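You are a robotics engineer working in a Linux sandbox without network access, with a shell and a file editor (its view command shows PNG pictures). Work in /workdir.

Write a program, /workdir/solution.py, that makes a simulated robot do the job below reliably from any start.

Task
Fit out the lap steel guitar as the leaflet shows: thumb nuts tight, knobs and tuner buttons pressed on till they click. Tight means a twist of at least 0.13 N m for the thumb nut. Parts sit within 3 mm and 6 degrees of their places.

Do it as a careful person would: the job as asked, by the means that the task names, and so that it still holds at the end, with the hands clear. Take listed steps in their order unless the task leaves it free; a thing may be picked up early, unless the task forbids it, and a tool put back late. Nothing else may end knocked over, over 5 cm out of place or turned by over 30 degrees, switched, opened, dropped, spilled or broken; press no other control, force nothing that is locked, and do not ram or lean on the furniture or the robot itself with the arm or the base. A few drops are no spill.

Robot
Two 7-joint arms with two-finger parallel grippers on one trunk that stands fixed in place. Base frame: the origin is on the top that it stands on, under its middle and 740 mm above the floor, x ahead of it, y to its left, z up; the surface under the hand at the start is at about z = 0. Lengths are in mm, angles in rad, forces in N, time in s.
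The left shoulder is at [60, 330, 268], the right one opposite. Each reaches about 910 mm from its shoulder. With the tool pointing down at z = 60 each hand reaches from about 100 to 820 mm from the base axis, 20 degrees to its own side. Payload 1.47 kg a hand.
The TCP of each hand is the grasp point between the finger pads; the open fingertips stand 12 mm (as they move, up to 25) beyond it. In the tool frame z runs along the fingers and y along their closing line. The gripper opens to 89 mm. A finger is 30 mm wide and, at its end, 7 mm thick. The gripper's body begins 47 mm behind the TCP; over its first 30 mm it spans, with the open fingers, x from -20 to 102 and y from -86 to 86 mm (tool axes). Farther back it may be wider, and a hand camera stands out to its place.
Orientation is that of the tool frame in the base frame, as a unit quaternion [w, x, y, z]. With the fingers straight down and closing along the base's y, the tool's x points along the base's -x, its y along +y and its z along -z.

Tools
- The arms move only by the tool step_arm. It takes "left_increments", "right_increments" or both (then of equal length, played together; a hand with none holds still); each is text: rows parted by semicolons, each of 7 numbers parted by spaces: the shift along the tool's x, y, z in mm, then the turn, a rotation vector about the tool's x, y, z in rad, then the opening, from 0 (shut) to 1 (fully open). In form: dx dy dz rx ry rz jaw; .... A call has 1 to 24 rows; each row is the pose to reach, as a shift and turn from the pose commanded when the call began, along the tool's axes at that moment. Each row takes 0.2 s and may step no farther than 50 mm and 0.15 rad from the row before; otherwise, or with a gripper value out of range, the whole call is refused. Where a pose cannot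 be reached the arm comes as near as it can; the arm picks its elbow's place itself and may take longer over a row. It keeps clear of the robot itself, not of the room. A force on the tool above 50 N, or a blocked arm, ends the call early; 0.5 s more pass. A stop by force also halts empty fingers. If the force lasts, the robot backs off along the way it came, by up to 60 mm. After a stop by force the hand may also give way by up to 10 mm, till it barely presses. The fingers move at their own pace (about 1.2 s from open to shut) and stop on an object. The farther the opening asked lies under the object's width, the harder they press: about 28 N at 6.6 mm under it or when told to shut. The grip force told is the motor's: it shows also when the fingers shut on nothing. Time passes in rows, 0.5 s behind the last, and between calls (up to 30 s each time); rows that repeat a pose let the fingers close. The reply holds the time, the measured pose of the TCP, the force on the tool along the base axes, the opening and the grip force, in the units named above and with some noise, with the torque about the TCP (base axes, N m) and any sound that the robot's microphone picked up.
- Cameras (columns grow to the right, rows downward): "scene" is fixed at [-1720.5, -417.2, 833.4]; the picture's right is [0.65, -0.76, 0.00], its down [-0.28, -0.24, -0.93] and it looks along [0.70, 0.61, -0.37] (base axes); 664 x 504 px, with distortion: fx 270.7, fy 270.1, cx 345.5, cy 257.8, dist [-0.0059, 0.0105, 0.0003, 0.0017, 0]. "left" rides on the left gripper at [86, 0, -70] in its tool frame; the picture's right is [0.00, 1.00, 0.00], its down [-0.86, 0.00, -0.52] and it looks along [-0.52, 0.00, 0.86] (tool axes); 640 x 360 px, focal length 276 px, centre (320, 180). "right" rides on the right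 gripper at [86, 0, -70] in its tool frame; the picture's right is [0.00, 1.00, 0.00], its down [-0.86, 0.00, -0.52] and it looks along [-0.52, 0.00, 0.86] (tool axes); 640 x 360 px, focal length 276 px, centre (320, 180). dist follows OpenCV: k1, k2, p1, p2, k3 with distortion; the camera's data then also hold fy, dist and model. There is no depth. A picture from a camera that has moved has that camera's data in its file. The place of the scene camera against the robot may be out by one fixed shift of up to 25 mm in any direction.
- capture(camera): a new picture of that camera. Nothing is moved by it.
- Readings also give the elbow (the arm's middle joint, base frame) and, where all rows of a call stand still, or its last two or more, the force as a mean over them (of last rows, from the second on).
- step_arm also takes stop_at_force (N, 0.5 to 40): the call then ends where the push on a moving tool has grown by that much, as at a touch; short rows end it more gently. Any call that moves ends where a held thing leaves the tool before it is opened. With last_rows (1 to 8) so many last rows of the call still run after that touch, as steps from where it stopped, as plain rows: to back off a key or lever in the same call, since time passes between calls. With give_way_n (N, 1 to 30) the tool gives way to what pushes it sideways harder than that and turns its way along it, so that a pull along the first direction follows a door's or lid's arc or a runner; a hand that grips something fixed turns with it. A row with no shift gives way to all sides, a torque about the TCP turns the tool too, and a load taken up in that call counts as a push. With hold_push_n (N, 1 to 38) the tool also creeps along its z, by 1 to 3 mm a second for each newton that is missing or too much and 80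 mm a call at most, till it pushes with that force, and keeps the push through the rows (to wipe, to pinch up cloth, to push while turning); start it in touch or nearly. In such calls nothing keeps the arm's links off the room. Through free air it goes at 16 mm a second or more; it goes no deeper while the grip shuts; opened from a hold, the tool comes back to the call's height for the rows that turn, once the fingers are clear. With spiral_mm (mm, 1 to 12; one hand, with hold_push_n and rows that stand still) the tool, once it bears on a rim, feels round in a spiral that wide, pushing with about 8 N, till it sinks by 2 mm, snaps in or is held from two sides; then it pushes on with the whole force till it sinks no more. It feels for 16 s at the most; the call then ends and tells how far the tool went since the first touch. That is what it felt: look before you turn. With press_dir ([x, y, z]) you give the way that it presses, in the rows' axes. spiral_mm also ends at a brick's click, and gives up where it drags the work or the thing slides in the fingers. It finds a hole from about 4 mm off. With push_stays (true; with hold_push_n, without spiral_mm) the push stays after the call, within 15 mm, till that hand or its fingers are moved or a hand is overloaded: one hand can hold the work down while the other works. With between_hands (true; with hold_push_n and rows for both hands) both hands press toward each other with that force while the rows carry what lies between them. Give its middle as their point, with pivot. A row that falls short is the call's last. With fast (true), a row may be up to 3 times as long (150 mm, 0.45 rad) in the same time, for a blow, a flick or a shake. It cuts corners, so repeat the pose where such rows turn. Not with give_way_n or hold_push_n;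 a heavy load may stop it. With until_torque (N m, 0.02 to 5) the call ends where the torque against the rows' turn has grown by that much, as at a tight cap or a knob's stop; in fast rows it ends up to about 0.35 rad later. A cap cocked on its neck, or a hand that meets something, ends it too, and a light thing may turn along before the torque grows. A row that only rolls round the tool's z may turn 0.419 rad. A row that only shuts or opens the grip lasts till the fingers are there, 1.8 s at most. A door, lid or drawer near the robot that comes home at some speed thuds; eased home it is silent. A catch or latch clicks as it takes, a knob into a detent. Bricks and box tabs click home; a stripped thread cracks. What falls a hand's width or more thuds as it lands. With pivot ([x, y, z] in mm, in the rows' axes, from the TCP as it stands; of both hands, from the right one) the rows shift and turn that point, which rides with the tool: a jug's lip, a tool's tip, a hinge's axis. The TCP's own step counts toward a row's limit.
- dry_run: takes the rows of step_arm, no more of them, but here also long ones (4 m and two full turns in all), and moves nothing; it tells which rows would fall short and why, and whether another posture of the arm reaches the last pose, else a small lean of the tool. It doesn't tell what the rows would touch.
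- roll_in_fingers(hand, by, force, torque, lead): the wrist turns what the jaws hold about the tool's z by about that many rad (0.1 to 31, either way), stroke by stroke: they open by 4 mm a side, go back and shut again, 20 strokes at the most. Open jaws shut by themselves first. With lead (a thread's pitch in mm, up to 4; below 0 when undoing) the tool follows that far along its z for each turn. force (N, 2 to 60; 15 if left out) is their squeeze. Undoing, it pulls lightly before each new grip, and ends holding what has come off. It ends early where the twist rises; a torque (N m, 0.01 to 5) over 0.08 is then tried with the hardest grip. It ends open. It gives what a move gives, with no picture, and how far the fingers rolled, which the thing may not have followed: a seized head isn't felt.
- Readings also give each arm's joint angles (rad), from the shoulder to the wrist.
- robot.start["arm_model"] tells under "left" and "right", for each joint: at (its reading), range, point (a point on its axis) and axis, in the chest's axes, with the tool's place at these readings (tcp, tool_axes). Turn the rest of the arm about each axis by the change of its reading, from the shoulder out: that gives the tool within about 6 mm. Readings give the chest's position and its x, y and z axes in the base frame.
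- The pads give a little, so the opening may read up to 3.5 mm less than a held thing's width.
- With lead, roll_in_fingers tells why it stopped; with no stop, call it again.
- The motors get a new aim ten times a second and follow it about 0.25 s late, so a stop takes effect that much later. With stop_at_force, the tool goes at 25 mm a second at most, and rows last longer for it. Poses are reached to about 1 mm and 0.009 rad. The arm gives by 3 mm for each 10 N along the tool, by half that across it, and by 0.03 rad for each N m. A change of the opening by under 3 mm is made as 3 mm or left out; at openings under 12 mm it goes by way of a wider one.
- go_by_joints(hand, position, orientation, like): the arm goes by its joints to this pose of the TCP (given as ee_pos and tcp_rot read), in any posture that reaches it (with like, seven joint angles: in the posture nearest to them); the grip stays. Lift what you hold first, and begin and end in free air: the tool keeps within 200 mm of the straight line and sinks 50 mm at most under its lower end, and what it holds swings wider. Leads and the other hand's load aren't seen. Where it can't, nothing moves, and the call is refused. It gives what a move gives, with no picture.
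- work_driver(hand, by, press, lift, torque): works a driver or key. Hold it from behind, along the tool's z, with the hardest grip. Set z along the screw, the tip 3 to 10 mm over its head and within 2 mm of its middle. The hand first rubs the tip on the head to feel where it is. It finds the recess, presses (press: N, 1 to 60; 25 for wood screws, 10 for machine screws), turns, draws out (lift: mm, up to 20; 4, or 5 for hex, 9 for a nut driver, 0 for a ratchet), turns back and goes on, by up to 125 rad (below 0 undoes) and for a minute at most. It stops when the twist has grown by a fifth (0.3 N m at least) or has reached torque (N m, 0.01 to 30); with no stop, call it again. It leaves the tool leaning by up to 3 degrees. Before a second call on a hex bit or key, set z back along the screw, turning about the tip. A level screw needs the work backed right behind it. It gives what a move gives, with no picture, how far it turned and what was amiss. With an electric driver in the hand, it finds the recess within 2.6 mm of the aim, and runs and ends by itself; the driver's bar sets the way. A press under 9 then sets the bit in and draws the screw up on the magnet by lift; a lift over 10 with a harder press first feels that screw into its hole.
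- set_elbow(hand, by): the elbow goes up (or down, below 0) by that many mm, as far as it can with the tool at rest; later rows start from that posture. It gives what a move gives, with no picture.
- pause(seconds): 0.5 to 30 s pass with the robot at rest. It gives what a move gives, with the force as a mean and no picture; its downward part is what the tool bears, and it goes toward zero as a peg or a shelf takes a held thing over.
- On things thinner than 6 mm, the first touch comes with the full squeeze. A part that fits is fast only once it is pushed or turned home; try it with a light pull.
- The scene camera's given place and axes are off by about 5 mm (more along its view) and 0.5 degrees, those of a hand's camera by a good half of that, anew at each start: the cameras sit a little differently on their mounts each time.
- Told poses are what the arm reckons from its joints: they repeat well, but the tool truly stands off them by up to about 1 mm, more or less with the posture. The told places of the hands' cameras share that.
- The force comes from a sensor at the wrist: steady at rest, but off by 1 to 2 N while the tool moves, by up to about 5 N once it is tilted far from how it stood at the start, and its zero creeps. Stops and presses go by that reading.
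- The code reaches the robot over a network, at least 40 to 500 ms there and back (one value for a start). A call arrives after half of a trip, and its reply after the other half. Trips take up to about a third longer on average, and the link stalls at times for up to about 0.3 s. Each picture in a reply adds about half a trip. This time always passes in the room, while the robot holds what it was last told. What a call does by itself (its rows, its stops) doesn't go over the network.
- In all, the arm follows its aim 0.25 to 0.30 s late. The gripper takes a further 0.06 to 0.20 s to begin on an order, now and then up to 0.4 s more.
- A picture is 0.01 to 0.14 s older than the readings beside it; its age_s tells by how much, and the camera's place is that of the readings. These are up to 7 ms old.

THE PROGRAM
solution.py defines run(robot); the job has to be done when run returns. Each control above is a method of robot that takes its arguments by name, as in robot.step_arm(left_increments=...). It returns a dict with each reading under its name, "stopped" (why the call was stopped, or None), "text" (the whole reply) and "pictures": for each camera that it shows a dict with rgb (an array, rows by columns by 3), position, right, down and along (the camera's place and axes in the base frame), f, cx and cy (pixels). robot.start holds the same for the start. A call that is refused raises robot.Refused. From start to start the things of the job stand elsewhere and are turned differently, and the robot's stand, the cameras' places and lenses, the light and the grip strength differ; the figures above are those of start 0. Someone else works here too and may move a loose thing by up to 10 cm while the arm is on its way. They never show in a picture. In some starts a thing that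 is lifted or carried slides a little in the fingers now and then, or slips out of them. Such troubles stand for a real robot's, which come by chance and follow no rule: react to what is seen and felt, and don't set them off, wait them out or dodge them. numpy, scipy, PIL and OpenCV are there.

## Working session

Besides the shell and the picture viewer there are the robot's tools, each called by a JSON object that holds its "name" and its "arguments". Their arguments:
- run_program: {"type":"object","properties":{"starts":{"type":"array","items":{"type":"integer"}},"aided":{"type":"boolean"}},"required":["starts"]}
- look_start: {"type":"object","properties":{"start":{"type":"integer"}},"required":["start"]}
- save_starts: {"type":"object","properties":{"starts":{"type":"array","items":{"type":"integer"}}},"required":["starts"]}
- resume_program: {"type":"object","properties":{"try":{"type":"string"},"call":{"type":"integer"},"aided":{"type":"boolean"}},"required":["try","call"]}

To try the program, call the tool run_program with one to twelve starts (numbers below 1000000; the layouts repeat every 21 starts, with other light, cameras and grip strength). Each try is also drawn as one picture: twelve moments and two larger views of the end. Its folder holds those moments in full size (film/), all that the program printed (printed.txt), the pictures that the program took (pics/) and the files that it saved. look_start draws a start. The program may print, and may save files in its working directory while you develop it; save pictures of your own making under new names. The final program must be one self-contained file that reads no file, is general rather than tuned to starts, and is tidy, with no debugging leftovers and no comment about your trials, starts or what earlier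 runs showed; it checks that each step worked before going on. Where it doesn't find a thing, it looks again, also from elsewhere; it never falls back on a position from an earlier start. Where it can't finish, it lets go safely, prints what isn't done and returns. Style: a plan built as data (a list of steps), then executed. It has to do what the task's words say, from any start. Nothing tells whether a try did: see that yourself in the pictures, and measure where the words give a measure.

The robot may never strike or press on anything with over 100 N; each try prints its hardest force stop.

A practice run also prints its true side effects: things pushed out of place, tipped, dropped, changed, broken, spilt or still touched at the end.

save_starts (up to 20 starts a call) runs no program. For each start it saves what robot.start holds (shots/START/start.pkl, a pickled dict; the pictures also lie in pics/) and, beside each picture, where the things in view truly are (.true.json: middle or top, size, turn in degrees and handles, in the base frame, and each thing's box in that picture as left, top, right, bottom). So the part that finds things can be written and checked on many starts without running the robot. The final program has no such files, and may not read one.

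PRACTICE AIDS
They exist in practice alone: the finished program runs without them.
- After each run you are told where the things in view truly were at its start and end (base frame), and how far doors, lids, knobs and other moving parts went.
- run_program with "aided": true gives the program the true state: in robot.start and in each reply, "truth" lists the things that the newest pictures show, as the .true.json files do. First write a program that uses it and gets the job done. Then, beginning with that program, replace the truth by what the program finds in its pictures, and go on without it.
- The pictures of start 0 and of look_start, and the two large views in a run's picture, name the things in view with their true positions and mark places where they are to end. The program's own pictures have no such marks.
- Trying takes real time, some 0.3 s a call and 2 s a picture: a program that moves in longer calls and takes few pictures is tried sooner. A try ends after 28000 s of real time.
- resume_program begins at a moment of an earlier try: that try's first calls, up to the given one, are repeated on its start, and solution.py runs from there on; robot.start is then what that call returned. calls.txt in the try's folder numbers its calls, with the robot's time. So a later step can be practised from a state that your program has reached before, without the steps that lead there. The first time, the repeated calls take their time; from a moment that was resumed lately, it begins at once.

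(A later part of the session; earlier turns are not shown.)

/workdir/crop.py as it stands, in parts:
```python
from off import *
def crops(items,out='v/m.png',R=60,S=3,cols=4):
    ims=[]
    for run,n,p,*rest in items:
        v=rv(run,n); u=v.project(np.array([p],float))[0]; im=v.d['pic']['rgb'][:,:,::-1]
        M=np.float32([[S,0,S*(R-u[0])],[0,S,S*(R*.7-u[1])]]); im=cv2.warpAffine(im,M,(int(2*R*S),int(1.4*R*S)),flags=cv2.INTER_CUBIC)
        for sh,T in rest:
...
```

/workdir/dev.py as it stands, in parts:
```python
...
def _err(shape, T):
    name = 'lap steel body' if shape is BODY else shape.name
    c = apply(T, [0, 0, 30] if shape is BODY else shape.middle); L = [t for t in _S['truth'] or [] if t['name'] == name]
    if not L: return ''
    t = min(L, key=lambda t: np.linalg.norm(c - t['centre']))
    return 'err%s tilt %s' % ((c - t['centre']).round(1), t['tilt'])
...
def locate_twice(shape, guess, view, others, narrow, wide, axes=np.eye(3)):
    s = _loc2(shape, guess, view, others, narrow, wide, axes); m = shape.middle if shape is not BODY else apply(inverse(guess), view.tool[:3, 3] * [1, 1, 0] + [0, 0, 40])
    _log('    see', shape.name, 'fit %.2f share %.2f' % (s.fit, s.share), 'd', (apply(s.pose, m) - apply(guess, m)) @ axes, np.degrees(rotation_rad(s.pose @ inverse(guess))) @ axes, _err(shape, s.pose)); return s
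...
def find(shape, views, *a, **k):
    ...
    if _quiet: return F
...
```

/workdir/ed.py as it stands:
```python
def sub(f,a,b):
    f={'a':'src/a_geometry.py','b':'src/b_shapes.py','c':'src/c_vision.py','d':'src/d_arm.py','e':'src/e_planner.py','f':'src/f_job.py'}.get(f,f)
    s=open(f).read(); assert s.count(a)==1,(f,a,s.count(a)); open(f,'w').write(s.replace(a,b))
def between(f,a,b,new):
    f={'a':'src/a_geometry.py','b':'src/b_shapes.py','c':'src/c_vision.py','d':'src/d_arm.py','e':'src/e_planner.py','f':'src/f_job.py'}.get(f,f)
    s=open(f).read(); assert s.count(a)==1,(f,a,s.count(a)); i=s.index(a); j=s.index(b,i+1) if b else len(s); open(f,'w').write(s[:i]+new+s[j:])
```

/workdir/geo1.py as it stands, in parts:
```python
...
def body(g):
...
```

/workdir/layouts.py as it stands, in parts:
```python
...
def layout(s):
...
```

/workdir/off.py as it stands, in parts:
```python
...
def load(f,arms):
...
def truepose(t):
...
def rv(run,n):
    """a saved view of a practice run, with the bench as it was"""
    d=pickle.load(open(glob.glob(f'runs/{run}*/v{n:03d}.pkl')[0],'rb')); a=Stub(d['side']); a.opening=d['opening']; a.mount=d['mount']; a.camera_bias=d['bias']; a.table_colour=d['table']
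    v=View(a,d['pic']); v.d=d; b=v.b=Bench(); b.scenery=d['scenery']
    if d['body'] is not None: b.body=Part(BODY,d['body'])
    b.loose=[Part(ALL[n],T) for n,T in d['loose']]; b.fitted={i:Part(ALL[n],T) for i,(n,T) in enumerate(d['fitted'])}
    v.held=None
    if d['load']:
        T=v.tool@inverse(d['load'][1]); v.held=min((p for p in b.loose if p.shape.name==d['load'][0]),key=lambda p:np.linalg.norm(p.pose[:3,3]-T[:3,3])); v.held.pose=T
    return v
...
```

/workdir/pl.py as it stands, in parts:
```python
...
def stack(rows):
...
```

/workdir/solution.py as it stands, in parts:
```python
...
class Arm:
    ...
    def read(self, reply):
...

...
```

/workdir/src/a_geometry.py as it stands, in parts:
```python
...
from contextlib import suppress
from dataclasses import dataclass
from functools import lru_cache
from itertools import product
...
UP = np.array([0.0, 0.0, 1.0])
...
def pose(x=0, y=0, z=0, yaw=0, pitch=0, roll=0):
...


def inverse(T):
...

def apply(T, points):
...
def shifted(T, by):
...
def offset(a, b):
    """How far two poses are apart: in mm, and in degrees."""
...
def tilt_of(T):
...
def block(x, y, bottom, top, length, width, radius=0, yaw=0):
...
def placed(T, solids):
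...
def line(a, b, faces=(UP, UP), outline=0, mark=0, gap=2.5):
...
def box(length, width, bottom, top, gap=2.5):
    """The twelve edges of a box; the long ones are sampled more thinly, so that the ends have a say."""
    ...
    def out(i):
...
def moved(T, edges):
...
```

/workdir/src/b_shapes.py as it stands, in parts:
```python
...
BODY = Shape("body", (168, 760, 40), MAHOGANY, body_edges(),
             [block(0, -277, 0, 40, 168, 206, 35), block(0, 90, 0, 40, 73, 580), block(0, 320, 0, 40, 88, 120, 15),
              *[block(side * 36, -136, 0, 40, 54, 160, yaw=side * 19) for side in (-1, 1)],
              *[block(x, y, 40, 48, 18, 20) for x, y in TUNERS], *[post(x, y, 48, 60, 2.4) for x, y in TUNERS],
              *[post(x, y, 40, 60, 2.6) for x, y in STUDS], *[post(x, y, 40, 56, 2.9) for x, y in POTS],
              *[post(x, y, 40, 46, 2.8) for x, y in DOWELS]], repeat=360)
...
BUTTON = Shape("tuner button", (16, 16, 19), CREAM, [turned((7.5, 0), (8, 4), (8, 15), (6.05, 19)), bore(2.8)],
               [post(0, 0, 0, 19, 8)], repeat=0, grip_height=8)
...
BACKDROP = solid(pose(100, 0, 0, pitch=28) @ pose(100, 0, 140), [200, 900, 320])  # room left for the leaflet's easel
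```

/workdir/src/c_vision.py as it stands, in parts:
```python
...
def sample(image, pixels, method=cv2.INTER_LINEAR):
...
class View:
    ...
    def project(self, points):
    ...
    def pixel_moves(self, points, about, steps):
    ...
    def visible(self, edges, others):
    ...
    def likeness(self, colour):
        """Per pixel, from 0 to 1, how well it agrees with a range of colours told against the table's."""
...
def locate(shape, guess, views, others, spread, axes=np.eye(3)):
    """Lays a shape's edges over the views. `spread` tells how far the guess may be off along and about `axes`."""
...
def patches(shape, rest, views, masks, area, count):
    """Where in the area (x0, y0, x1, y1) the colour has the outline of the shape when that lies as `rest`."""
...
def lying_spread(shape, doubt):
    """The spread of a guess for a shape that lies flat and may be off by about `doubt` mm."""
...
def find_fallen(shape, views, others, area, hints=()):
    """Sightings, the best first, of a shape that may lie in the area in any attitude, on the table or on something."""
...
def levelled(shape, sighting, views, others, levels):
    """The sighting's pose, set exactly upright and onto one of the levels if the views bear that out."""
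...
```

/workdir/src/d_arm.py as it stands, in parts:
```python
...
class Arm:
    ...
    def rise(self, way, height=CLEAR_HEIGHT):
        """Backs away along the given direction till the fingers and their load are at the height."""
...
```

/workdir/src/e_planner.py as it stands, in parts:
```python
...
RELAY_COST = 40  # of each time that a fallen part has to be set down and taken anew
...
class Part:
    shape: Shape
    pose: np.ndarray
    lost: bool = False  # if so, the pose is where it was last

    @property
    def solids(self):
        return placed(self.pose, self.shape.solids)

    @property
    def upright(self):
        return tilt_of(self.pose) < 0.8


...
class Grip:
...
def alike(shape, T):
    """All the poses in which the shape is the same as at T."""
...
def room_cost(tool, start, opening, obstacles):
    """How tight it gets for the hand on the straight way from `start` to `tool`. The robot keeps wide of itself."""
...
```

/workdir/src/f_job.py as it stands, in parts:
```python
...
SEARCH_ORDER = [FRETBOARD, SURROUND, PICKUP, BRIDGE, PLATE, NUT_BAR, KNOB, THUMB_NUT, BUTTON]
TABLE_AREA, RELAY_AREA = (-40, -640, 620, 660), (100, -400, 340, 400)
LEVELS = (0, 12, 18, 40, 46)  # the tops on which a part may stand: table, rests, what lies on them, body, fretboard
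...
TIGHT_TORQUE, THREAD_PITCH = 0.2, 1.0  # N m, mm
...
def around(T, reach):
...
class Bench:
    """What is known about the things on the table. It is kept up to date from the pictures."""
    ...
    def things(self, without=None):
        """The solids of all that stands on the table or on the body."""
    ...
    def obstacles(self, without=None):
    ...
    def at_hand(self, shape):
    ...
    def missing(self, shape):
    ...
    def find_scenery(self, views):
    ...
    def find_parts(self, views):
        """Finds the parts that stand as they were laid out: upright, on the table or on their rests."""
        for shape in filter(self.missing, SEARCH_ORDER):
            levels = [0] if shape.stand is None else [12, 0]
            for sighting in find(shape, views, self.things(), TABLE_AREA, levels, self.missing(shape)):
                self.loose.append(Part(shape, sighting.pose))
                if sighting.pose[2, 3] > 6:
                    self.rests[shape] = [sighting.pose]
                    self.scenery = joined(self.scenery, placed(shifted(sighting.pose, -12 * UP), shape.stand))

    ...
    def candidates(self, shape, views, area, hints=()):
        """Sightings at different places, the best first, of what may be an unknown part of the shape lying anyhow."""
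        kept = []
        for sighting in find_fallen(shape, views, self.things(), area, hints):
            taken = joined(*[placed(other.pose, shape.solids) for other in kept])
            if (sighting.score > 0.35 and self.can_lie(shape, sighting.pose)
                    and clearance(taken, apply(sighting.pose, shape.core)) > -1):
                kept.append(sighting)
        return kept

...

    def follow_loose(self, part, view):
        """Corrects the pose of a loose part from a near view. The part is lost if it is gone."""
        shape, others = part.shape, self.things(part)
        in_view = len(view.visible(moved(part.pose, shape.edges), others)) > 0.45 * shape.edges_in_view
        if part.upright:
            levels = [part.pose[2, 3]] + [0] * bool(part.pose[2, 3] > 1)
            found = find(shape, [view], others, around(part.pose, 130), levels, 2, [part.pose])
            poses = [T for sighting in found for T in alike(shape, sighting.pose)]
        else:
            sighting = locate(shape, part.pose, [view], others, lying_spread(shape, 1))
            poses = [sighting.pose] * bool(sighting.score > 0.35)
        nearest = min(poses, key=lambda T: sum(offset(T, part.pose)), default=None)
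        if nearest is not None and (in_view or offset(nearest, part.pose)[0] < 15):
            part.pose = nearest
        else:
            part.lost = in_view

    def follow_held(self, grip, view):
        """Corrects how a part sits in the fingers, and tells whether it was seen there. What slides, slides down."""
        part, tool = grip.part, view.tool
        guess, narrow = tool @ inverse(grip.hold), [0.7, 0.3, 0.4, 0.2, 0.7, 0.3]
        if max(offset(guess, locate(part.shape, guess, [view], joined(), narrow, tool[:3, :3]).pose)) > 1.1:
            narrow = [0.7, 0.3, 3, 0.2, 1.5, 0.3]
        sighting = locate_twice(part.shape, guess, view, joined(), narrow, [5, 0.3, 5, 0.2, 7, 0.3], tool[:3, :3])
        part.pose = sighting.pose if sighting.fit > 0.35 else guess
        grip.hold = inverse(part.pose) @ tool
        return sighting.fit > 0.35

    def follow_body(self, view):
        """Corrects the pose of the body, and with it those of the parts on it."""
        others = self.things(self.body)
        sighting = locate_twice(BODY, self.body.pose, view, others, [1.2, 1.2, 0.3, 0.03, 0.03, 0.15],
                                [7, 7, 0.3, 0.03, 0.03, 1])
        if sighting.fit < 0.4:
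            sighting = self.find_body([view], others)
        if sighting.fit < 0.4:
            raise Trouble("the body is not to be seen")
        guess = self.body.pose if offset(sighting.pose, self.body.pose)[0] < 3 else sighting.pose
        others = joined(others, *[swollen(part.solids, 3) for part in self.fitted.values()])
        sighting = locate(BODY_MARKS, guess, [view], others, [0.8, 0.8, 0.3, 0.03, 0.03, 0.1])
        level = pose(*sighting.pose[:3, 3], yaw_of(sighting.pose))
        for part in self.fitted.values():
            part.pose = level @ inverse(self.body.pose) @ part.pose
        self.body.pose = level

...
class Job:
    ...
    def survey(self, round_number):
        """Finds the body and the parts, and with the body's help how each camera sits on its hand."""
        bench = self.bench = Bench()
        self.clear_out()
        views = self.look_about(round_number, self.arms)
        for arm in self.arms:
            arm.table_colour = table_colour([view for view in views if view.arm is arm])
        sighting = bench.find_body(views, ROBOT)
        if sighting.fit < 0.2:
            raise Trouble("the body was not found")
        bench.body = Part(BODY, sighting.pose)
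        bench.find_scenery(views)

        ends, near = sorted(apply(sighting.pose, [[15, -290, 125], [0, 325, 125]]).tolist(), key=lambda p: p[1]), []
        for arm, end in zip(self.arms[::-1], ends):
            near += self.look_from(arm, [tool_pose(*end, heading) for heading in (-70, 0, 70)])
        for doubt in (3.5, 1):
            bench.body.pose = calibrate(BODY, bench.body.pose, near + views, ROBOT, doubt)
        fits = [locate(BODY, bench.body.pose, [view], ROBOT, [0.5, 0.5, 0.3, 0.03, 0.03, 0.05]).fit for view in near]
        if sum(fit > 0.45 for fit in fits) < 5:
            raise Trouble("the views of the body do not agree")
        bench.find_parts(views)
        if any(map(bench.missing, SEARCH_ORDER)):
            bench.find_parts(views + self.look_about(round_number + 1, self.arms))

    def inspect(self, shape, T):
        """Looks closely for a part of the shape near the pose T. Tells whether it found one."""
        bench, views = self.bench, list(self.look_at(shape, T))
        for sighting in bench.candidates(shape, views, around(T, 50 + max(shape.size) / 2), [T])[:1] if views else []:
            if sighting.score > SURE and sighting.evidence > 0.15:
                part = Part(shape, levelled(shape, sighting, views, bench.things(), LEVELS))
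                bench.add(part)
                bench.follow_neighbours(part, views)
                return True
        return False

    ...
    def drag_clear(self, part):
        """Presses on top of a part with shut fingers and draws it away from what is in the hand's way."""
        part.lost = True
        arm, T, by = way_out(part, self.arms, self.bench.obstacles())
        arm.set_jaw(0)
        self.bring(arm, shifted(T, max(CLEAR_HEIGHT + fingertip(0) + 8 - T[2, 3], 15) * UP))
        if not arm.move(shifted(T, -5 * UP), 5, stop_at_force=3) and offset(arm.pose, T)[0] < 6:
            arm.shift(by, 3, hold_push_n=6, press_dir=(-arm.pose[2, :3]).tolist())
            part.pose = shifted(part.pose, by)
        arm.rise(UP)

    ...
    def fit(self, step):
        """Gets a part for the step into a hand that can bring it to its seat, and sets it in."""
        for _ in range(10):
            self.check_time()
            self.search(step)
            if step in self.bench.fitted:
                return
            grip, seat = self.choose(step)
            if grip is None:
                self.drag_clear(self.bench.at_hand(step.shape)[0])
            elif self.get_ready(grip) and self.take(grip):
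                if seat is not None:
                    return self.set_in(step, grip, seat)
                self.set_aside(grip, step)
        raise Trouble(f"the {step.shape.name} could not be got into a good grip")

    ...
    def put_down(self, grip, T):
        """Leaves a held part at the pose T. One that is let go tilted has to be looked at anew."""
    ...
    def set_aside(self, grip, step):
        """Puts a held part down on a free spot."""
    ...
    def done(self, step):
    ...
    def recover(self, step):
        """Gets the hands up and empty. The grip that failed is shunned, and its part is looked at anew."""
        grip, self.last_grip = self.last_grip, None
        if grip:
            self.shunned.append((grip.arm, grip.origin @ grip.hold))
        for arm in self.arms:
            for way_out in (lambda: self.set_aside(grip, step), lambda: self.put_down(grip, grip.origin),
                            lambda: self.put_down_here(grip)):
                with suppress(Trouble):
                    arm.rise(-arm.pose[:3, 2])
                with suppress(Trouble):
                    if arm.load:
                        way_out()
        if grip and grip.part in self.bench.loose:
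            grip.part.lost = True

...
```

```bash
cd /workdir
cat > e1.py <<'E'
from ed import *
sub('a','from dataclasses import dataclass\n','from dataclasses import dataclass, replace\n')
between('f','    def follow_loose','    def follow_held','''    def follow_loose(self, part, view):
        """Corrects the pose of a loose part from a near view. The part is lost if it is gone."""
        shape, others = part.shape, self.things(part)
        in_view = len(view.visible(moved(part.pose, shape.edges), others)) > 0.45 * shape.edges_in_view
        unmoved = locate(shape, part.pose, [view], others, lying_spread(shape, 1))
        poses = [unmoved.pose] * bool(unmoved.score > 0.35)
        if part.upright:
            levels = [part.pose[2, 3]] + [0] * bool(part.pose[2, 3] > 1)
            found = find(shape, [view], others, around(part.pose, 130), levels, 2, [part.pose])
            poses = [T for sighting in found for T in alike(shape, sighting.pose)] or poses
        nearest = min(poses, key=lambda T: sum(offset(T, part.pose)), default=None)
        if nearest is not None and (in_view or offset(nearest, part.pose)[0] < 15):
            part.pose = nearest
        else:
            part.lost = in_view

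''')
sub('f','''        sighting = locate_twice(BODY, self.body.pose, view, others, [1.2, 1.2, 0.3, 0.03, 0.03, 0.15],
''','''        on_body = [moved(inverse(self.body.pose) @ part.pose, part.shape.edges) for part in self.fitted.values()]
        guitar = replace(BODY, edges=[BODY.edges, *on_body], solids=[BODY.solids])
        sighting = locate_twice(guitar, self.body.pose, view, others, [1.2, 1.2, 0.3, 0.03, 0.03, 0.15],
''')
sub('f','''for sighting in find(shape, views, self.things(), TABLE_AREA, levels, self.missing(shape)):''','''for sighting in find(shape, views, self.obstacles(), TABLE_AREA, levels, self.missing(shape)):''')
sub('f','''for sighting in find_fallen(shape, views, self.things(), area, hints):''','''for sighting in find_fallen(shape, views, self.obstacles(), area, hints):''')
sub('e','''    lost: bool = False  # if so, the pose is where it was last
''','''    lost: bool = False  # if so, the pose is where it was last
    inspected: bool = False  # whether it was seen from close by, and from several sides
''')
sub('f','''                part = Part(shape, levelled(shape, sighting, views, bench.things(), LEVELS))''','''                part = Part(shape, levelled(shape, sighting, views, bench.things(), LEVELS), inspected=True)''')
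sub('f','''                self.drag_clear(self.bench.at_hand(step.shape)[0])
''','''                part = self.bench.at_hand(step.shape)[0]
                part.lost = True
                if part.inspected:
                    self.drag_clear(part)
''')
sub('f','''        part.lost = True
        arm, T, by = way_out''','''        arm, T, by = way_out''')
sub('dev.py',"name = 'lap steel body' if shape is BODY else shape.name","body = shape.name == 'body'; name = 'lap steel body' if body else shape.name")
sub('dev.py',"[0, 0, 30] if shape is BODY else shape.middle","[0, 0, 30] if body else shape.middle")
sub('dev.py',"m = shape.middle if shape is not BODY else","m = shape.middle if shape.name != 'body' else")
sub('off.py',"    if d['body'] is not None: b.body=Part(BODY,d['body'])","    if d['body'] is not None: b.body=Part(BODY,d['body']); b.backdrop=placed(d['body'] if d['body'][0,0]>0 else d['body']@pose(yaw=180),BACKDROP)")
E
python3 e1.py
cat > t_body.py <<'E'
# follow_body on saved line-up views: error against the true place, without / with the fitted parts' edges
from off import *
_replace=replace; rows=[]
for run in sys.argv[1:]:
    run=run.split('/')[-1]; truth=None
    for f in sorted(glob.glob(f'runs/{run}/v*.pkl')):
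        d=pickle.load(open(f,'rb'))
        for t in d['truth'] or []:
            if t['name']=='lap steel body': truth=np.array(t['centre'][:2])
        if not d['load'] or not d['fitted'] or truth is None or np.linalg.norm(np.array(d['pic']['position'][:2])-d['body'][:2,3])>520: continue
        n=int(f[-7:-4]); out=[]
        for mode in(0,1):
            v=rv(run,n)
            if abs(v.held.pose[0,3]-v.b.body.pose[0,3]-10)>80: break
            replace=_replace if mode else (lambda s,**k:s)
            try: v.b.follow_body(v); out.append(v.b.body.pose[:2,3]-truth)
            except Trouble: out.append(np.array([99,99]))
        if len(out)==2:
            rows.append(np.r_[out[0],out[1]])
            if np.abs(out[0]-out[1]).max()>.5 or np.abs(out[1]).max()>1.6: print(run,n,d['load'][0],*out)
rows=np.array(rows); print(len(rows),np.sqrt((rows**2).mean(0)),np.abs(rows).max(0))
E
(python3 t_body.py runs/032_* runs/029_* > o1.txt 2>&1 & python3 t_body.py runs/031_* runs/026_* > o2.txt 2>&1; wait); cat o1.txt o2.txt
```

```text
032_start45 517 tuner button [-1.61  0.62] [-1.61  0.62]
95 [0.63 0.47 0.63 0.47] [1.61 1.32 1.61 1.32]
88 [0.36 0.3  0.36 0.3 ] [0.89 0.89 0.89 0.89]
```

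```bash
cd /workdir; sed -i 's/^_replace=replace;/import off; _replace=replace;/; s/            replace=_replace if/            off.replace=_replace if/' t_body.py; (python3 t_body.py runs/032_* runs/029_* > o1.txt 2>&1 & python3 t_body.py runs/031_* runs/030_* > o2.txt 2>&1; wait); cat o1.txt o2.txt; cat t_det.py | head -40; cat t_cand.py | head -30
```

```text
032_start34 119 control plate [-0.05 -3.78] [-0.03 -0.41]
032_start34 127 control plate [-0.05 -3.78] [-0.15 -0.37]
032_start45 517 tuner button [-1.61  0.62] [-1.61  0.62]
95 [0.63 0.72 0.63 0.47] [1.61 3.78 1.61 1.32]
73 [0.32 0.3  0.32 0.3 ] [0.77 0.89 0.77 0.89]
from off import *
SURE=0.05; good={n:[] for n in SH}; bad={n:[] for n in SH}
for s in range(20):
    V=views_of(s,sorted(glob.glob(f'data/{s}/top*.pkl'))); L=layout(s); O=joined(ROBOT,placed(CAL[s][0],joined(BODY.solids,KEEP_OUT[1:]))); t0=time.time(); out=[]
    for n,sh in SH.items():
        tr=[truepose(t) for t in L if t['name']==n]; F=find(sh,V,O,(20,-560,420,620),[pose(z=0 if sh.stand is None else 12)],len(tr)+1)
        for i,f in enumerate(F):
            e=[np.linalg.norm(f.pose[:2,3]-T[:2,3]) for T in tr]; T=tr[np.argmin(e)]; a=0 if sh.round else (yaw_of(f.pose)-yaw_of(T)+sh.repeat/2)%sh.repeat-sh.repeat/2
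            ok=min(e)<2.5 and abs(a)<3; (good if ok else bad)[n].append((f.score,min(e),abs(a)))
            if ok!=(i<len(tr)) or (ok and f.score<.35) or(not ok and f.score>.42): out.append('%s#%d %s e%.1f a%.1f f%.2f s%.2f c%.2f'%(n,i,f.pose[:2,3].round(),min(e),a,f.fit,f.share,f.colour))
        if len(F)<len(tr): out.append(n+' missing')
        O=joined(O,*[placed(f.pose,joined(sh.solids,*([] if sh.stand is None else [placed(pose(z=-12),sh.stand)]))) for f in F[:len(tr)]])
    print(s,'%.1fs'%(time.time()-t0),out,flush=True)
for n in SH: g=np.array(good[n]); print(n,len(g),'score',np.percentile(g[:,0],[0,10,50]),'err',np.percentile(g[:,1],[50,100]),g[:,2].max().round(1),'bad',np.sort([b[0] for b in bad[n]])[-3:])
from off import *
from t_fall2 import truth_at
CASES=[('028_start2',(1162,1164,1166),BRIDGE,(229,-75)),('028_start2',(590,592,594),BRIDGE,(220,-74)),('024_start3',(159,161,163),BRIDGE,(217,-214)),('028_start2',(554,556,558),BRIDGE,(144,-158)),('028_start2',(560,562,564),BRIDGE,(144,-158)),('028_start2',(536,538,540),BRIDGE,(246,-241)),
('028_start12',(412,414,416),BUTTON,(320,200)),('028_start12',(429,431,433),BUTTON,(342,231)),('028_start12',(463,465,467),BUTTON,(370,260)),('028_start12',(480,482,484),BUTTON,(320,270)),('028_start12',(505,507,509),BUTTON,(320,250)),
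('024_start10',(165,167,169),BUTTON,(325,136)),('024_start3',(253,255,257),BUTTON,(311,422)),('024_start3',(49,51,53),NUT_BAR,(197,203)),('028_start2',(66,68,70),NUT_BAR,(310,152)),('028_start2',(48,50,52),FRETBOARD,(300,222)),('022_start1',(48,50,52),FRETBOARD,(294,100)),('028_start12',(393,395,397),THUMB_NUT,(341,-382)),('028_start2',(485,487,489),PLATE,(435,-192))]
for i,(run,ns,shape,xy) in enumerate(CASES):
    if sys.argv[1:] and i%2!=int(sys.argv[1]): continue
    V=[rv(run,n) for n in ns]; b=V[0].b; b.loose=[p for p in b.loose if not(p.shape is shape and math.dist(p.pose[:2,3],xy)<30)]; T=[t for v in V for t in v.d['truth'] if t['name']==shape.name]; t=min(T,key=lambda t:math.dist(t['centre'][:2],xy))
    r=50+max(shape.size)/2; S=b.candidates(shape,V,(xy[0]-r,xy[1]-r,xy[0]+r,xy[1]+r))
    print(i,run,ns,shape.name,t['centre'],'tilt',t['tilt'],' ;; '.join('err %s t%.0f ev%.2f f%.2f'%((apply(s.pose,shape.middle)-t['centre']).round(1),tilt_of(s.pose),s.evidence,s.fit) for s in S[:3]),flush=True)
```

```bash
cd /workdir; cat > t_survey.py <<'E'
from off import *
for run in sys.argv[1:]:
    run=run.split('/')[-1]; s=int(run.split('start')[1])%21
    N=sorted(int(f[-7:-4]) for f in glob.glob(f'runs/{run}/v[0-9][0-9][0-9].pkl'))
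    if len(N)<40 or s==20: continue
    late={}
    for n in N[15:200:4]:
        d=pickle.load(open(f'runs/{run}/v{n:03d}.pkl','rb')); late.setdefault(d['side'],d)
    if len(late)<2: continue
    views=[rv(run,n) for n in N[:8]]
    for v in views: d=late[v.arm.side]; v.arm.mount=d['mount']; v.arm.table_colour=d['table']; v.arm.camera_bias=d['bias']
    b=Bench(); b.body=Part(BODY,rv(run,N[14]).b.body.pose); b.find_scenery(views); b.find_parts(views); out=[]
    for p in b.loose:
        e=min(np.linalg.norm(p.pose[:2,3]-truepose(t)[:2,3]) for t in layout(s) if t['name']==p.shape.name)
        if e>3: out.append('%s at %s off %.0f'%(p.shape.name,p.pose[:2,3].round(),e))
    print(run,len(b.loose),len(b.scenery),out,[s.name for s in SEARCH_ORDER if b.missing(s)],flush=True)
E
(python3 t_survey.py runs/032_* runs/029_* runs/026_* > o1.txt 2>&1; python3 t_cand.py 0 > o3.txt 2>&1) & (python3 t_survey.py runs/031_* runs/030_* runs/024_* > o2.txt 2>&1;  python3 t_cand.py 1 > o4.txt 2>&1); wait; cat o1.txt o2.txt; cat o3.txt o4.txt | cut -c1-170
```

```text
032_start32 16 8 [] []
032_start34 16 8 [] []
032_start36 16 8 [] []
032_start45 16 8 [] []
029_start18 16 8 [] []
029_start7 16 8 [] []
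026_start18 16 8 [] []
026_start19 16 8 [] []
031_start24 16 8 [] []
031_start26 16 8 [] []
031_start28 16 8 [] []
031_start30 16 8 [] []
030_start14 16 7 [] []
030_start2 16 8 [] []
024_start10 16 8 [] []
024_start3 16 8 [] []
0 028_start2 (1162, 1164, 1166) bridge [229.0, -74.0, 13.0] tilt 90 err [ 0.4 -0.7  0.2] t91 ev0.67 f0.64
2 024_start3 (159, 161, 163) bridge [217.0, -214.0, 20.0] tilt 90 err [-5.3 -0.9  0.7] t87 ev0.21 f0.52
4 028_start2 (560, 562, 564) bridge [147.0, -160.0, 8.0] tilt 157 err [-1.2  0.6 -1.1] t157 ev0.72 f0.83
6 028_start12 (412, 414, 416) tuner button [218.0, 61.0, 8.0] tilt 88 err [145.2 176.3  43.3] t73 ev-0.03 f0.39
8 028_start12 (463, 465, 467) tuner button [144.0, 244.0, 10.0] tilt 0 
10 028_start12 (505, 507, 509) tuner button [144.0, 244.0, 10.0] tilt 0 err [222.2  45.3  38.4] t91 ev0.43 f0.57 ;; err [223.9   8.5  36.1] t92 ev0.42 f0.56 ;; err [182.1
12 024_start3 (253, 255, 257) tuner button [311.0, 422.0, 52.0] tilt 42 err [-54.2  -8.8 -44. ] t84 ev0.89 f0.79 ;; err [  6.4 -51.1  -3.9] t86 ev0.71 f0.63 ;; err [-0.6 
14 028_start2 (66, 68, 70) bone nut bar [317.0, 145.0, 35.0] tilt 97 err [ 0.6 -0.7 -0.1] t97 ev0.60 f0.65
16 022_start1 (48, 50, 52) fretboard [294.0, 100.0, 26.0] tilt 14 err [ 0.3 -0.5 -1.1] t14 ev2.20 f0.80
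18 028_start2 (485, 487, 489) control plate [436.0, -192.0, 42.0] tilt 0 err [-0.3  0.4 -0. ] t0 ev1.23 f0.88
1 028_start2 (590, 592, 594) bridge [224.0, -74.0, 8.0] tilt 157 err [-0.6  0.3 -0. ] t157 ev0.81 f0.75
3 028_start2 (554, 556, 558) bridge [147.0, -160.0, 8.0] tilt 157 err [-1.   0.4 -0.6] t157 ev0.48 f0.70
5 028_start2 (536, 538, 540) bridge [246.0, -241.0, 9.0] tilt 0 err [-0.1 -0.3 -0.1] t1 ev0.93 f0.73
7 028_start12 (429, 431, 433) tuner button [144.0, 244.0, 10.0] tilt 0 
9 028_start12 (480, 482, 484) tuner button [144.0, 244.0, 10.0] tilt 0 err [223.1   7.8  36.6] t80 ev0.34 f0.53 ;; err [143.2  59.9   0.9] t86 ev0.26 f0.49 ;; err [173.1 
11 024_start10 (165, 167, 169) tuner button [325.0, 136.0, 8.0] tilt 86 err [-0.7 -0.1 -2.3] t89 ev0.95 f0.78
13 024_start3 (49, 51, 53) bone nut bar [197.0, 203.0, 22.0] tilt 90 err [-0.2  1.1  0.7] t86 ev0.60 f0.78 ;; err [17.7 74.1 11.9] t166 ev0.10 f0.46 ;; err [14.7 81.4  9.
15 028_start2 (48, 50, 52) fretboard [300.0, 222.0, 12.0] tilt 16 err [ 0.8 -1.3 -1. ] t16 ev1.26 f0.80
17 028_start12 (393, 395, 397) thumb nut [342.0, -382.0, 64.0] tilt 0 err [-0.6  0.   0.3] t2 ev0.65 f0.62
```

```bash
cd /workdir; cat > t1.py <<'E'
from crop import *
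run='028_start12'; ns=(505,507,509)
V=[rv(run,n) for n in ns]; b=V[0].b; print(b.body.pose[:3,3],[(p.shape.name,p.pose[:3,3].round()) for p in b.loose if p.shape is BUTTON],[(p.pose[:3,3].round()) for p in b.fitted.values() if p.shape is BUTTON])
b.loose=[p for p in b.loose if not(p.shape is BUTTON and math.dist(p.pose[:2,3],(320,250))<30)]
S=b.candidates(BUTTON,V,(260,190,380,310))
for s in S: print(apply(s.pose,BUTTON.middle),tilt_of(s.pose),s.fit,s.share,s.colour,s.score,s.evidence)
crops([(run,n,(370,275,48),*[(BUTTON,s.pose) for s in S[:2]]) for n in ns],R=80,S=2.5,cols=3)
E
python3 t1.py
```

```text
[371.64 -44.83  -0.06] [('tuner button', array([109.,  23.,   0.])), ('tuner button', array([108., -38.,   0.])), ('tuner button', array([143., 244.,   0.])), ('tuner button', array([ 60., 135.,   0.]))] []
[367.95 252.52  46.2 ] 91.4552280534917 0.5696047937469356 2.5903614457831323 0.9268924181094071 0.5696047937469356 0.43933771874206207
[366.17 289.3   48.38] 91.0070125554301 0.562960584767602 2.5421686746987953 0.880416033846947 0.562960584767602 0.41427329380679545
[325.92 211.18  46.9 ] 98.2278606032109 0.4591314923392959 2.216867469879518 0.9491869153579077 0.4591314923392959 0.13108668181241495
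[320.48 218.39  12.21] 25.137248674488255 0.46485985070163705 1.6265060240963856 0.6818840715461186 0.46485985070163705 0.1054949378882048
[298.07 263.53  10.89] 107.2186270462184 0.43724338458917106 2.3493975903614457 0.6617697280892677 0.43724338458917106 0.08749951801070303
[292.75 307.8   13.46] 78.70338797964531 0.42249022650997553 2.8795180722891565 0.6497155716565077 0.42249022650997553 0.06476101368535116
[329.49 209.37  30.56] 85.54851911143695 0.38588264523846144 1.0 0.7366522807950217 0.38588264523846144 -0.01411735476153858
```

View /workdir/v/m.png

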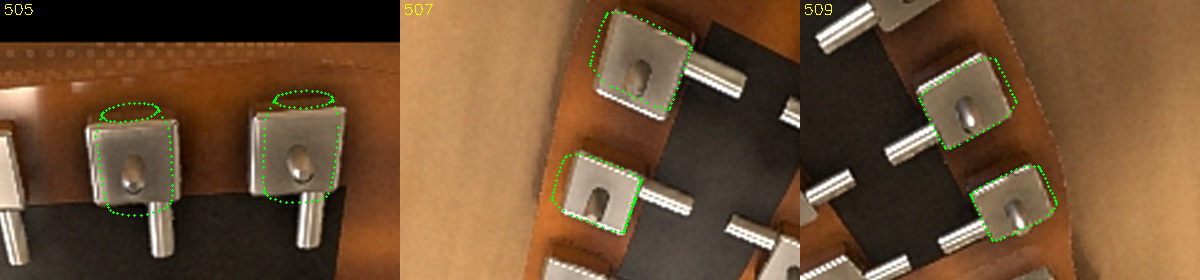

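```bash
cd /workdir; cat > t1.py <<'E'
import pickle,glob,numpy as np,sys
for run in sorted(glob.glob('runs/02[2-9]_*')+glob.glob('runs/03*')):
    last=None; out=[]
    for f in sorted(glob.glob(run+'/v*.pkl'),key=lambda f:int(f.split('/v')[-1][:-4])):
        d=pickle.load(open(f,'rb'))
        for t in d['truth'] or []:
            if t['name']=='lap steel body':
                c=np.r_[t['centre'][:2],t['yaw']]
                if last is not None and np.abs(c-last).max()>2.5: out.append((f.split('/v')[-1][:-4],last.tolist(),c.tolist()))
                last=c
    print(run,out)
E
python3 t1.py
```

```text
runs/022_start1 []
runs/022_start2 []
runs/023_start10 []
runs/023_start3 []
runs/023_start4 []
runs/023_start5 []
runs/023_start6 [('105', [372.0, 55.0, -90.0], [367.0, 52.0, -89.0])]
runs/023_start7 []
runs/023_start8 []
runs/023_start9 []
runs/024_start10 []
runs/024_start3 []
runs/025_start10 []
runs/026_start18 []
runs/026_start19 []
runs/027_start0 []
runs/027_start3 []
runs/028_start12 [('482', [370.0, -46.0, -90.0], [357.0, -33.0, -87.0])]
runs/028_start2 []
runs/029_start18 []
runs/029_start7 []
runs/030_start14 [('490', [372.0, -45.0, -90.0], [376.0, -47.0, -91.0]), ('508', [376.0, -47.0, -91.0], [372.0, -45.0, -90.0])]
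runs/030_start2 []
runs/031_start24 []
runs/031_start26 []
runs/031_start28 []
runs/031_start30 []
runs/032_start32 []
runs/032_start34 []
runs/032_start36 []
runs/032_start45 []
```

```bash
cd /workdir; cat build.sh; ./build.sh; awk 'length>120 {print FILENAME": "FNR": "length": "$0}' src/*.py; python3 -m pyflakes solution.py 2>&1 | head; python3 - <<'E'
import ast,re,collections
s=open('solution.py').read(); t=ast.parse(s)
names=[n.name for n in ast.walk(t) if isinstance(n,(ast.FunctionDef,ast.ClassDef))]+[x.id for n in t.body if isinstance(n,ast.Assign) for tg in n.targets for x in ast.walk(tg) if isinstance(x,ast.Name)]
print([n for n in names if len(re.findall(r'\b'+n+r'\b',s))<2])
print([k for k,c in collections.Counter(n.name for n in t.body if isinstance(n,(ast.FunctionDef,ast.ClassDef))).items() if c>1])
E
```

```text
#!/bin/bash
cd /workdir; cat src/[a-f]_*.py > solution.py
[ "$1" = dev ] && cat dev.py >> solution.py
[ -n "$2" ] && cat "$2" >> solution.py
python3 -c "import solution" && wc -l solution.py
1927 solution.py
src/b_shapes.py: 64: 122:     gables = [line([x, 4.85 * slope[1], 12], [x, 0, 16.9], ((x, 0, 0), slope)) for x in (-19.2, 19.2) for slope in slopes]
src/b_shapes.py: 129: 123: BYSTANDERS = [Shape("packet of strings", (110, 110, 18), SLATE, [box(110, 110, 0, 18, 5)], [block(0, 0, 0, 18, 114, 114)]),
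src/c_vision.py: 145: 122:     """For each small step (6 by n) away from the pose T, how well the shape's edges then run with the pictures' grain."""
src/c_vision.py: 206: 121:     grid = np.stack(np.meshgrid(np.arange(area[0], area[2], step), np.arange(area[1], area[3], step), middle[2] + 2), -1)
src/c_vision.py: 247: 125:     guesses = [guess for z in levels for guess in patches(shape, pose(z=z), views, masks, area, count + 3 + len(views) // 2)]
src/c_vision.py: 270: 127:                 covered.append(sample(view.likeness(shape.colour), view.project(seen) + view.pixel_moves(seen, middle, steps)))
src/e_planner.py: 122: 121:                 cost = abs(lean) / 10 + 12 * abs(along) / length + 8 * depth + tilt_of(leaves) / 15 + RELAY_COST * relays
src/e_planner.py: 123: 127:                 grip = Grip(arm, part, hold, right - left, 0 if abs(turn) > 20 else 1.4 * np.clip(lean, -25, 25), cost, relays)
src/e_planner.py: 193: 121:     """The cost of the cheapest of the grips on one part, that grip, and the pose in which it takes the part to its seat.
src/e_planner.py: 268: 122:                 cost += room_cost(T, shifted(T, 60 * UP), 0, obstacles) + room_cost(T, shifted(T, 35 * way), 0, obstacles)
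src/e_planner.py: 324: 122:     """Up to three poses of the hand, at a distance from a point, from which its camera sees that from different sides."""
src/f_job.py: 329: 121:             failures = sum(1 / (1 + (max(offset(T, grip.tool)) / 12) ** 2) for arm, T in self.shunned if arm is grip.arm)
src/f_job.py: 344: 121:         """The best grip on a part for the step, if any, and its pose on the body; None if it must be regripped first."""
src/f_job.py: 374: 125:         """Brings the open hand to where it sets in. Tells whether the grip is still good; if out of reach, it is shunned."""
src/f_job.py: 521: 121:         """Gives a view, one of these or a new one, that shows the step's part in its place. If none does, it is lost."""
src/f_job.py: 547: 123:         """Brings a hand over a fitted part. Gives it, and its pose with the fingertips `tips` mm above the part's seat."""
src/f_job.py: 566: 123:             reply = arm.call("roll_in_fingers", hand=arm.side, by=31, force=15, torque=TIGHT_TORQUE, lead=THREAD_PITCH / 2)
python3.13: No module named pyflakes
['__str__']
[]
```

```bash
cd /workdir; cat > e1.py <<'E'
from ed import *
sub('b','''    gables = [line([x, 4.85 * slope[1], 12], [x, 0, 16.9], ((x, 0, 0), slope)) for x in (-19.2, 19.2) for slope in slopes]
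''','''    gables = [line([x, 4.85 * slope[1], 12], [x, 0, 16.9], ((x, 0, 0), slope))
              for x in (-19.2, 19.2) for slope in slopes]
''')
sub('b','''[box(110, 110, 0, 18, 5)], [block(0, 0, 0, 18, 114, 114)]),''','''[box(110, 110, 0, 18, 5)],
                    [block(0, 0, 0, 18, 114, 114)]),''')
sub('c','''For each small step (6 by n) away from the pose T, how well the shape's edges then run with the pictures' grain.''','''For each small step (6 by n) from the pose T, how well the shape's edges then run with the pictures' grain.''')
sub('c','''    grid = np.stack(np.meshgrid(np.arange(area[0], area[2], step), np.arange(area[1], area[3], step), middle[2] + 2), -1)
    grid = grid[:, :, 0]
''','''    xs, ys = np.arange(area[0], area[2], step), np.arange(area[1], area[3], step)
    grid = np.stack(np.meshgrid(xs, ys, middle[2] + 2), -1)[:, :, 0]
''')
sub('c','''    guesses = [guess for z in levels for guess in patches(shape, pose(z=z), views, masks, area, count + 3 + len(views) // 2)]
''','''    tries = count + 3 + len(views) // 2
    guesses = [guess for z in levels for guess in patches(shape, pose(z=z), views, masks, area, tries)]
''')
sub('c','''                covered.append(sample(view.likeness(shape.colour), view.project(seen) + view.pixel_moves(seen, middle, steps)))
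''','''                pixels = view.project(seen) + view.pixel_moves(seen, middle, steps)
                covered.append(sample(view.likeness(shape.colour), pixels))
''')
sub('e','''                cost = abs(lean) / 10 + 12 * abs(along) / length + 8 * depth + tilt_of(leaves) / 15 + RELAY_COST * relays
                grip = Grip(arm, part, hold, right - left, 0 if abs(turn) > 20 else 1.4 * np.clip(lean, -25, 25), cost, relays)
''','''                cost = abs(lean) / 10 + 12 * abs(along) / length + 8 * depth + tilt_of(leaves) / 15
                slant = 0 if abs(turn) > 20 else 1.4 * np.clip(lean, -25, 25)
                grip = Grip(arm, part, hold, right - left, slant, cost + RELAY_COST * relays, relays)
''')
sub('e','''The cost of the cheapest of the grips on one part, that grip, and the pose in which it takes the part to its seat.''','''The cost of the cheapest grip on a part, that grip, and the pose in which it takes the part to its seat.''')
sub('e','''                cost += room_cost(T, shifted(T, 60 * UP), 0, obstacles) + room_cost(T, shifted(T, 35 * way), 0, obstacles)
''','''                cost += sum(room_cost(T, shifted(T, by), 0, obstacles) for by in (60 * UP, 35 * way))
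''')
sub('e','''Up to three poses of the hand, at a distance from a point, from which its camera sees that from different sides.''','''Up to three poses of the hand, at a distance from a point, in which its camera sees that from different sides.''')
sub('f','''            failures = sum(1 / (1 + (max(offset(T, grip.tool)) / 12) ** 2) for arm, T in self.shunned if arm is grip.arm)
''','''            failures = sum(1 / (1 + (max(offset(T, grip.tool)) / 12) ** 2)
                           for arm, T in self.shunned if arm is grip.arm)
''')
sub('f','''The best grip on a part for the step, if any, and its pose on the body; None if it must be regripped first.''','''The best grip on a part for the step, if any, and the part's pose on the body: None if it needs a regrip.''')
sub('f','''Brings the open hand to where it sets in. Tells whether the grip is still good; if out of reach, it is shunned.''','''Brings the open hand to where it sets in. Tells whether the grip is still good; shuns one out of reach.''')
sub('f','''Gives a view, one of these or a new one, that shows the step's part in its place. If none does, it is lost.''','''Gives a view, one of these or a new one, that shows the step's part in its place. Else the part is lost.''')
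sub('f','''Brings a hand over a fitted part. Gives it, and its pose with the fingertips `tips` mm above the part's seat.''','''Brings a hand over a fitted part. Gives it, and its pose with the fingertips `tips` mm above the seat.''')
sub('f','''force=15, torque=TIGHT_TORQUE, lead=THREAD_PITCH / 2)''','''force=15, torque=TIGHT_TORQUE,
                             lead=THREAD_PITCH / 2)''')
between('f','''        for arm in self.arms:
            for way_out in (''','''        if grip and grip.part in self.bench.loose''','''        for arm in self.arms:
            for unload in (lambda held: self.set_aside(held, step), lambda held: self.put_down(held, held.origin),
                           self.put_down_here):
                with suppress(Trouble):
                    arm.rise(-arm.pose[:3, 2])
                with suppress(Trouble):
                    if arm.load:
                        unload(arm.load)
''')
E
python3 e1.py; awk 'length>120 {print FILENAME": "FNR": "length": "$0}' src/*.py; ./build.sh dev; rm -rf src_bak4; cp -r src src_bak4; cat x_slip.py
```

```text
2030 solution.py

# practice only: lets each kind of part go once during a carry, to exercise the recovery
_todo = set(SEARCH_ORDER); _rng = []
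_bring = Job.bring
def _br(job, arm, goal):
    if not _rng: _rng.append(np.random.default_rng(int(abs(arm.robot.start['left_ee_pos'][0]) * 10) + SALT))
    if arm.load and arm.load.part.shape in _todo:
        shape = arm.load.part.shape; _todo.discard(shape); share = _rng[0].uniform(0, 1.05)
        for other in job.arms:
            if other is not arm: job.park(other)
        stops = route(arm, goal, joined(TABLE, job.bench.obstacles(arm.load.part)))
        path = [q for a, b in zip([arm.joints] + [s[1] for s in stops], [s[1] for s in stops]) for q in np.linspace(a, b, 10)]
        k = min(int(share * len(path)), len(path) - 1)
        for s in stops[:k // 10]: arm.go(*s)
        arm.go(arm.chain.forward(path[k])[0], path[k])
        _log('DROP', shape.name, 'share %.2f' % share, _p(arm.pose @ inverse(arm.load.hold)))
        w = arm.load.width; arm.set_jaw(w + 6)
        arm.set_jaw(0)
        _log('not noticed', arm.opening)
    return _bring(job, arm, goal)
Job.bring = _br
class _Skip(Exception): pass
def _sk(job, step): raise _Skip()
Job.screw = _sk
_co = Job.carry_out; _n = {}
def _c(job, step):
    _n[step.shape] = _n.get(step.shape, 0) + 1
    if _n[step.shape] > 1 and step.shape.round: return
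    with suppress(_Skip): _co(job, step)
Job.carry_out = _c
PASSES = 1; SALT = 1; DEV_TIME, DEV_CALLS = 2200, 1200
```

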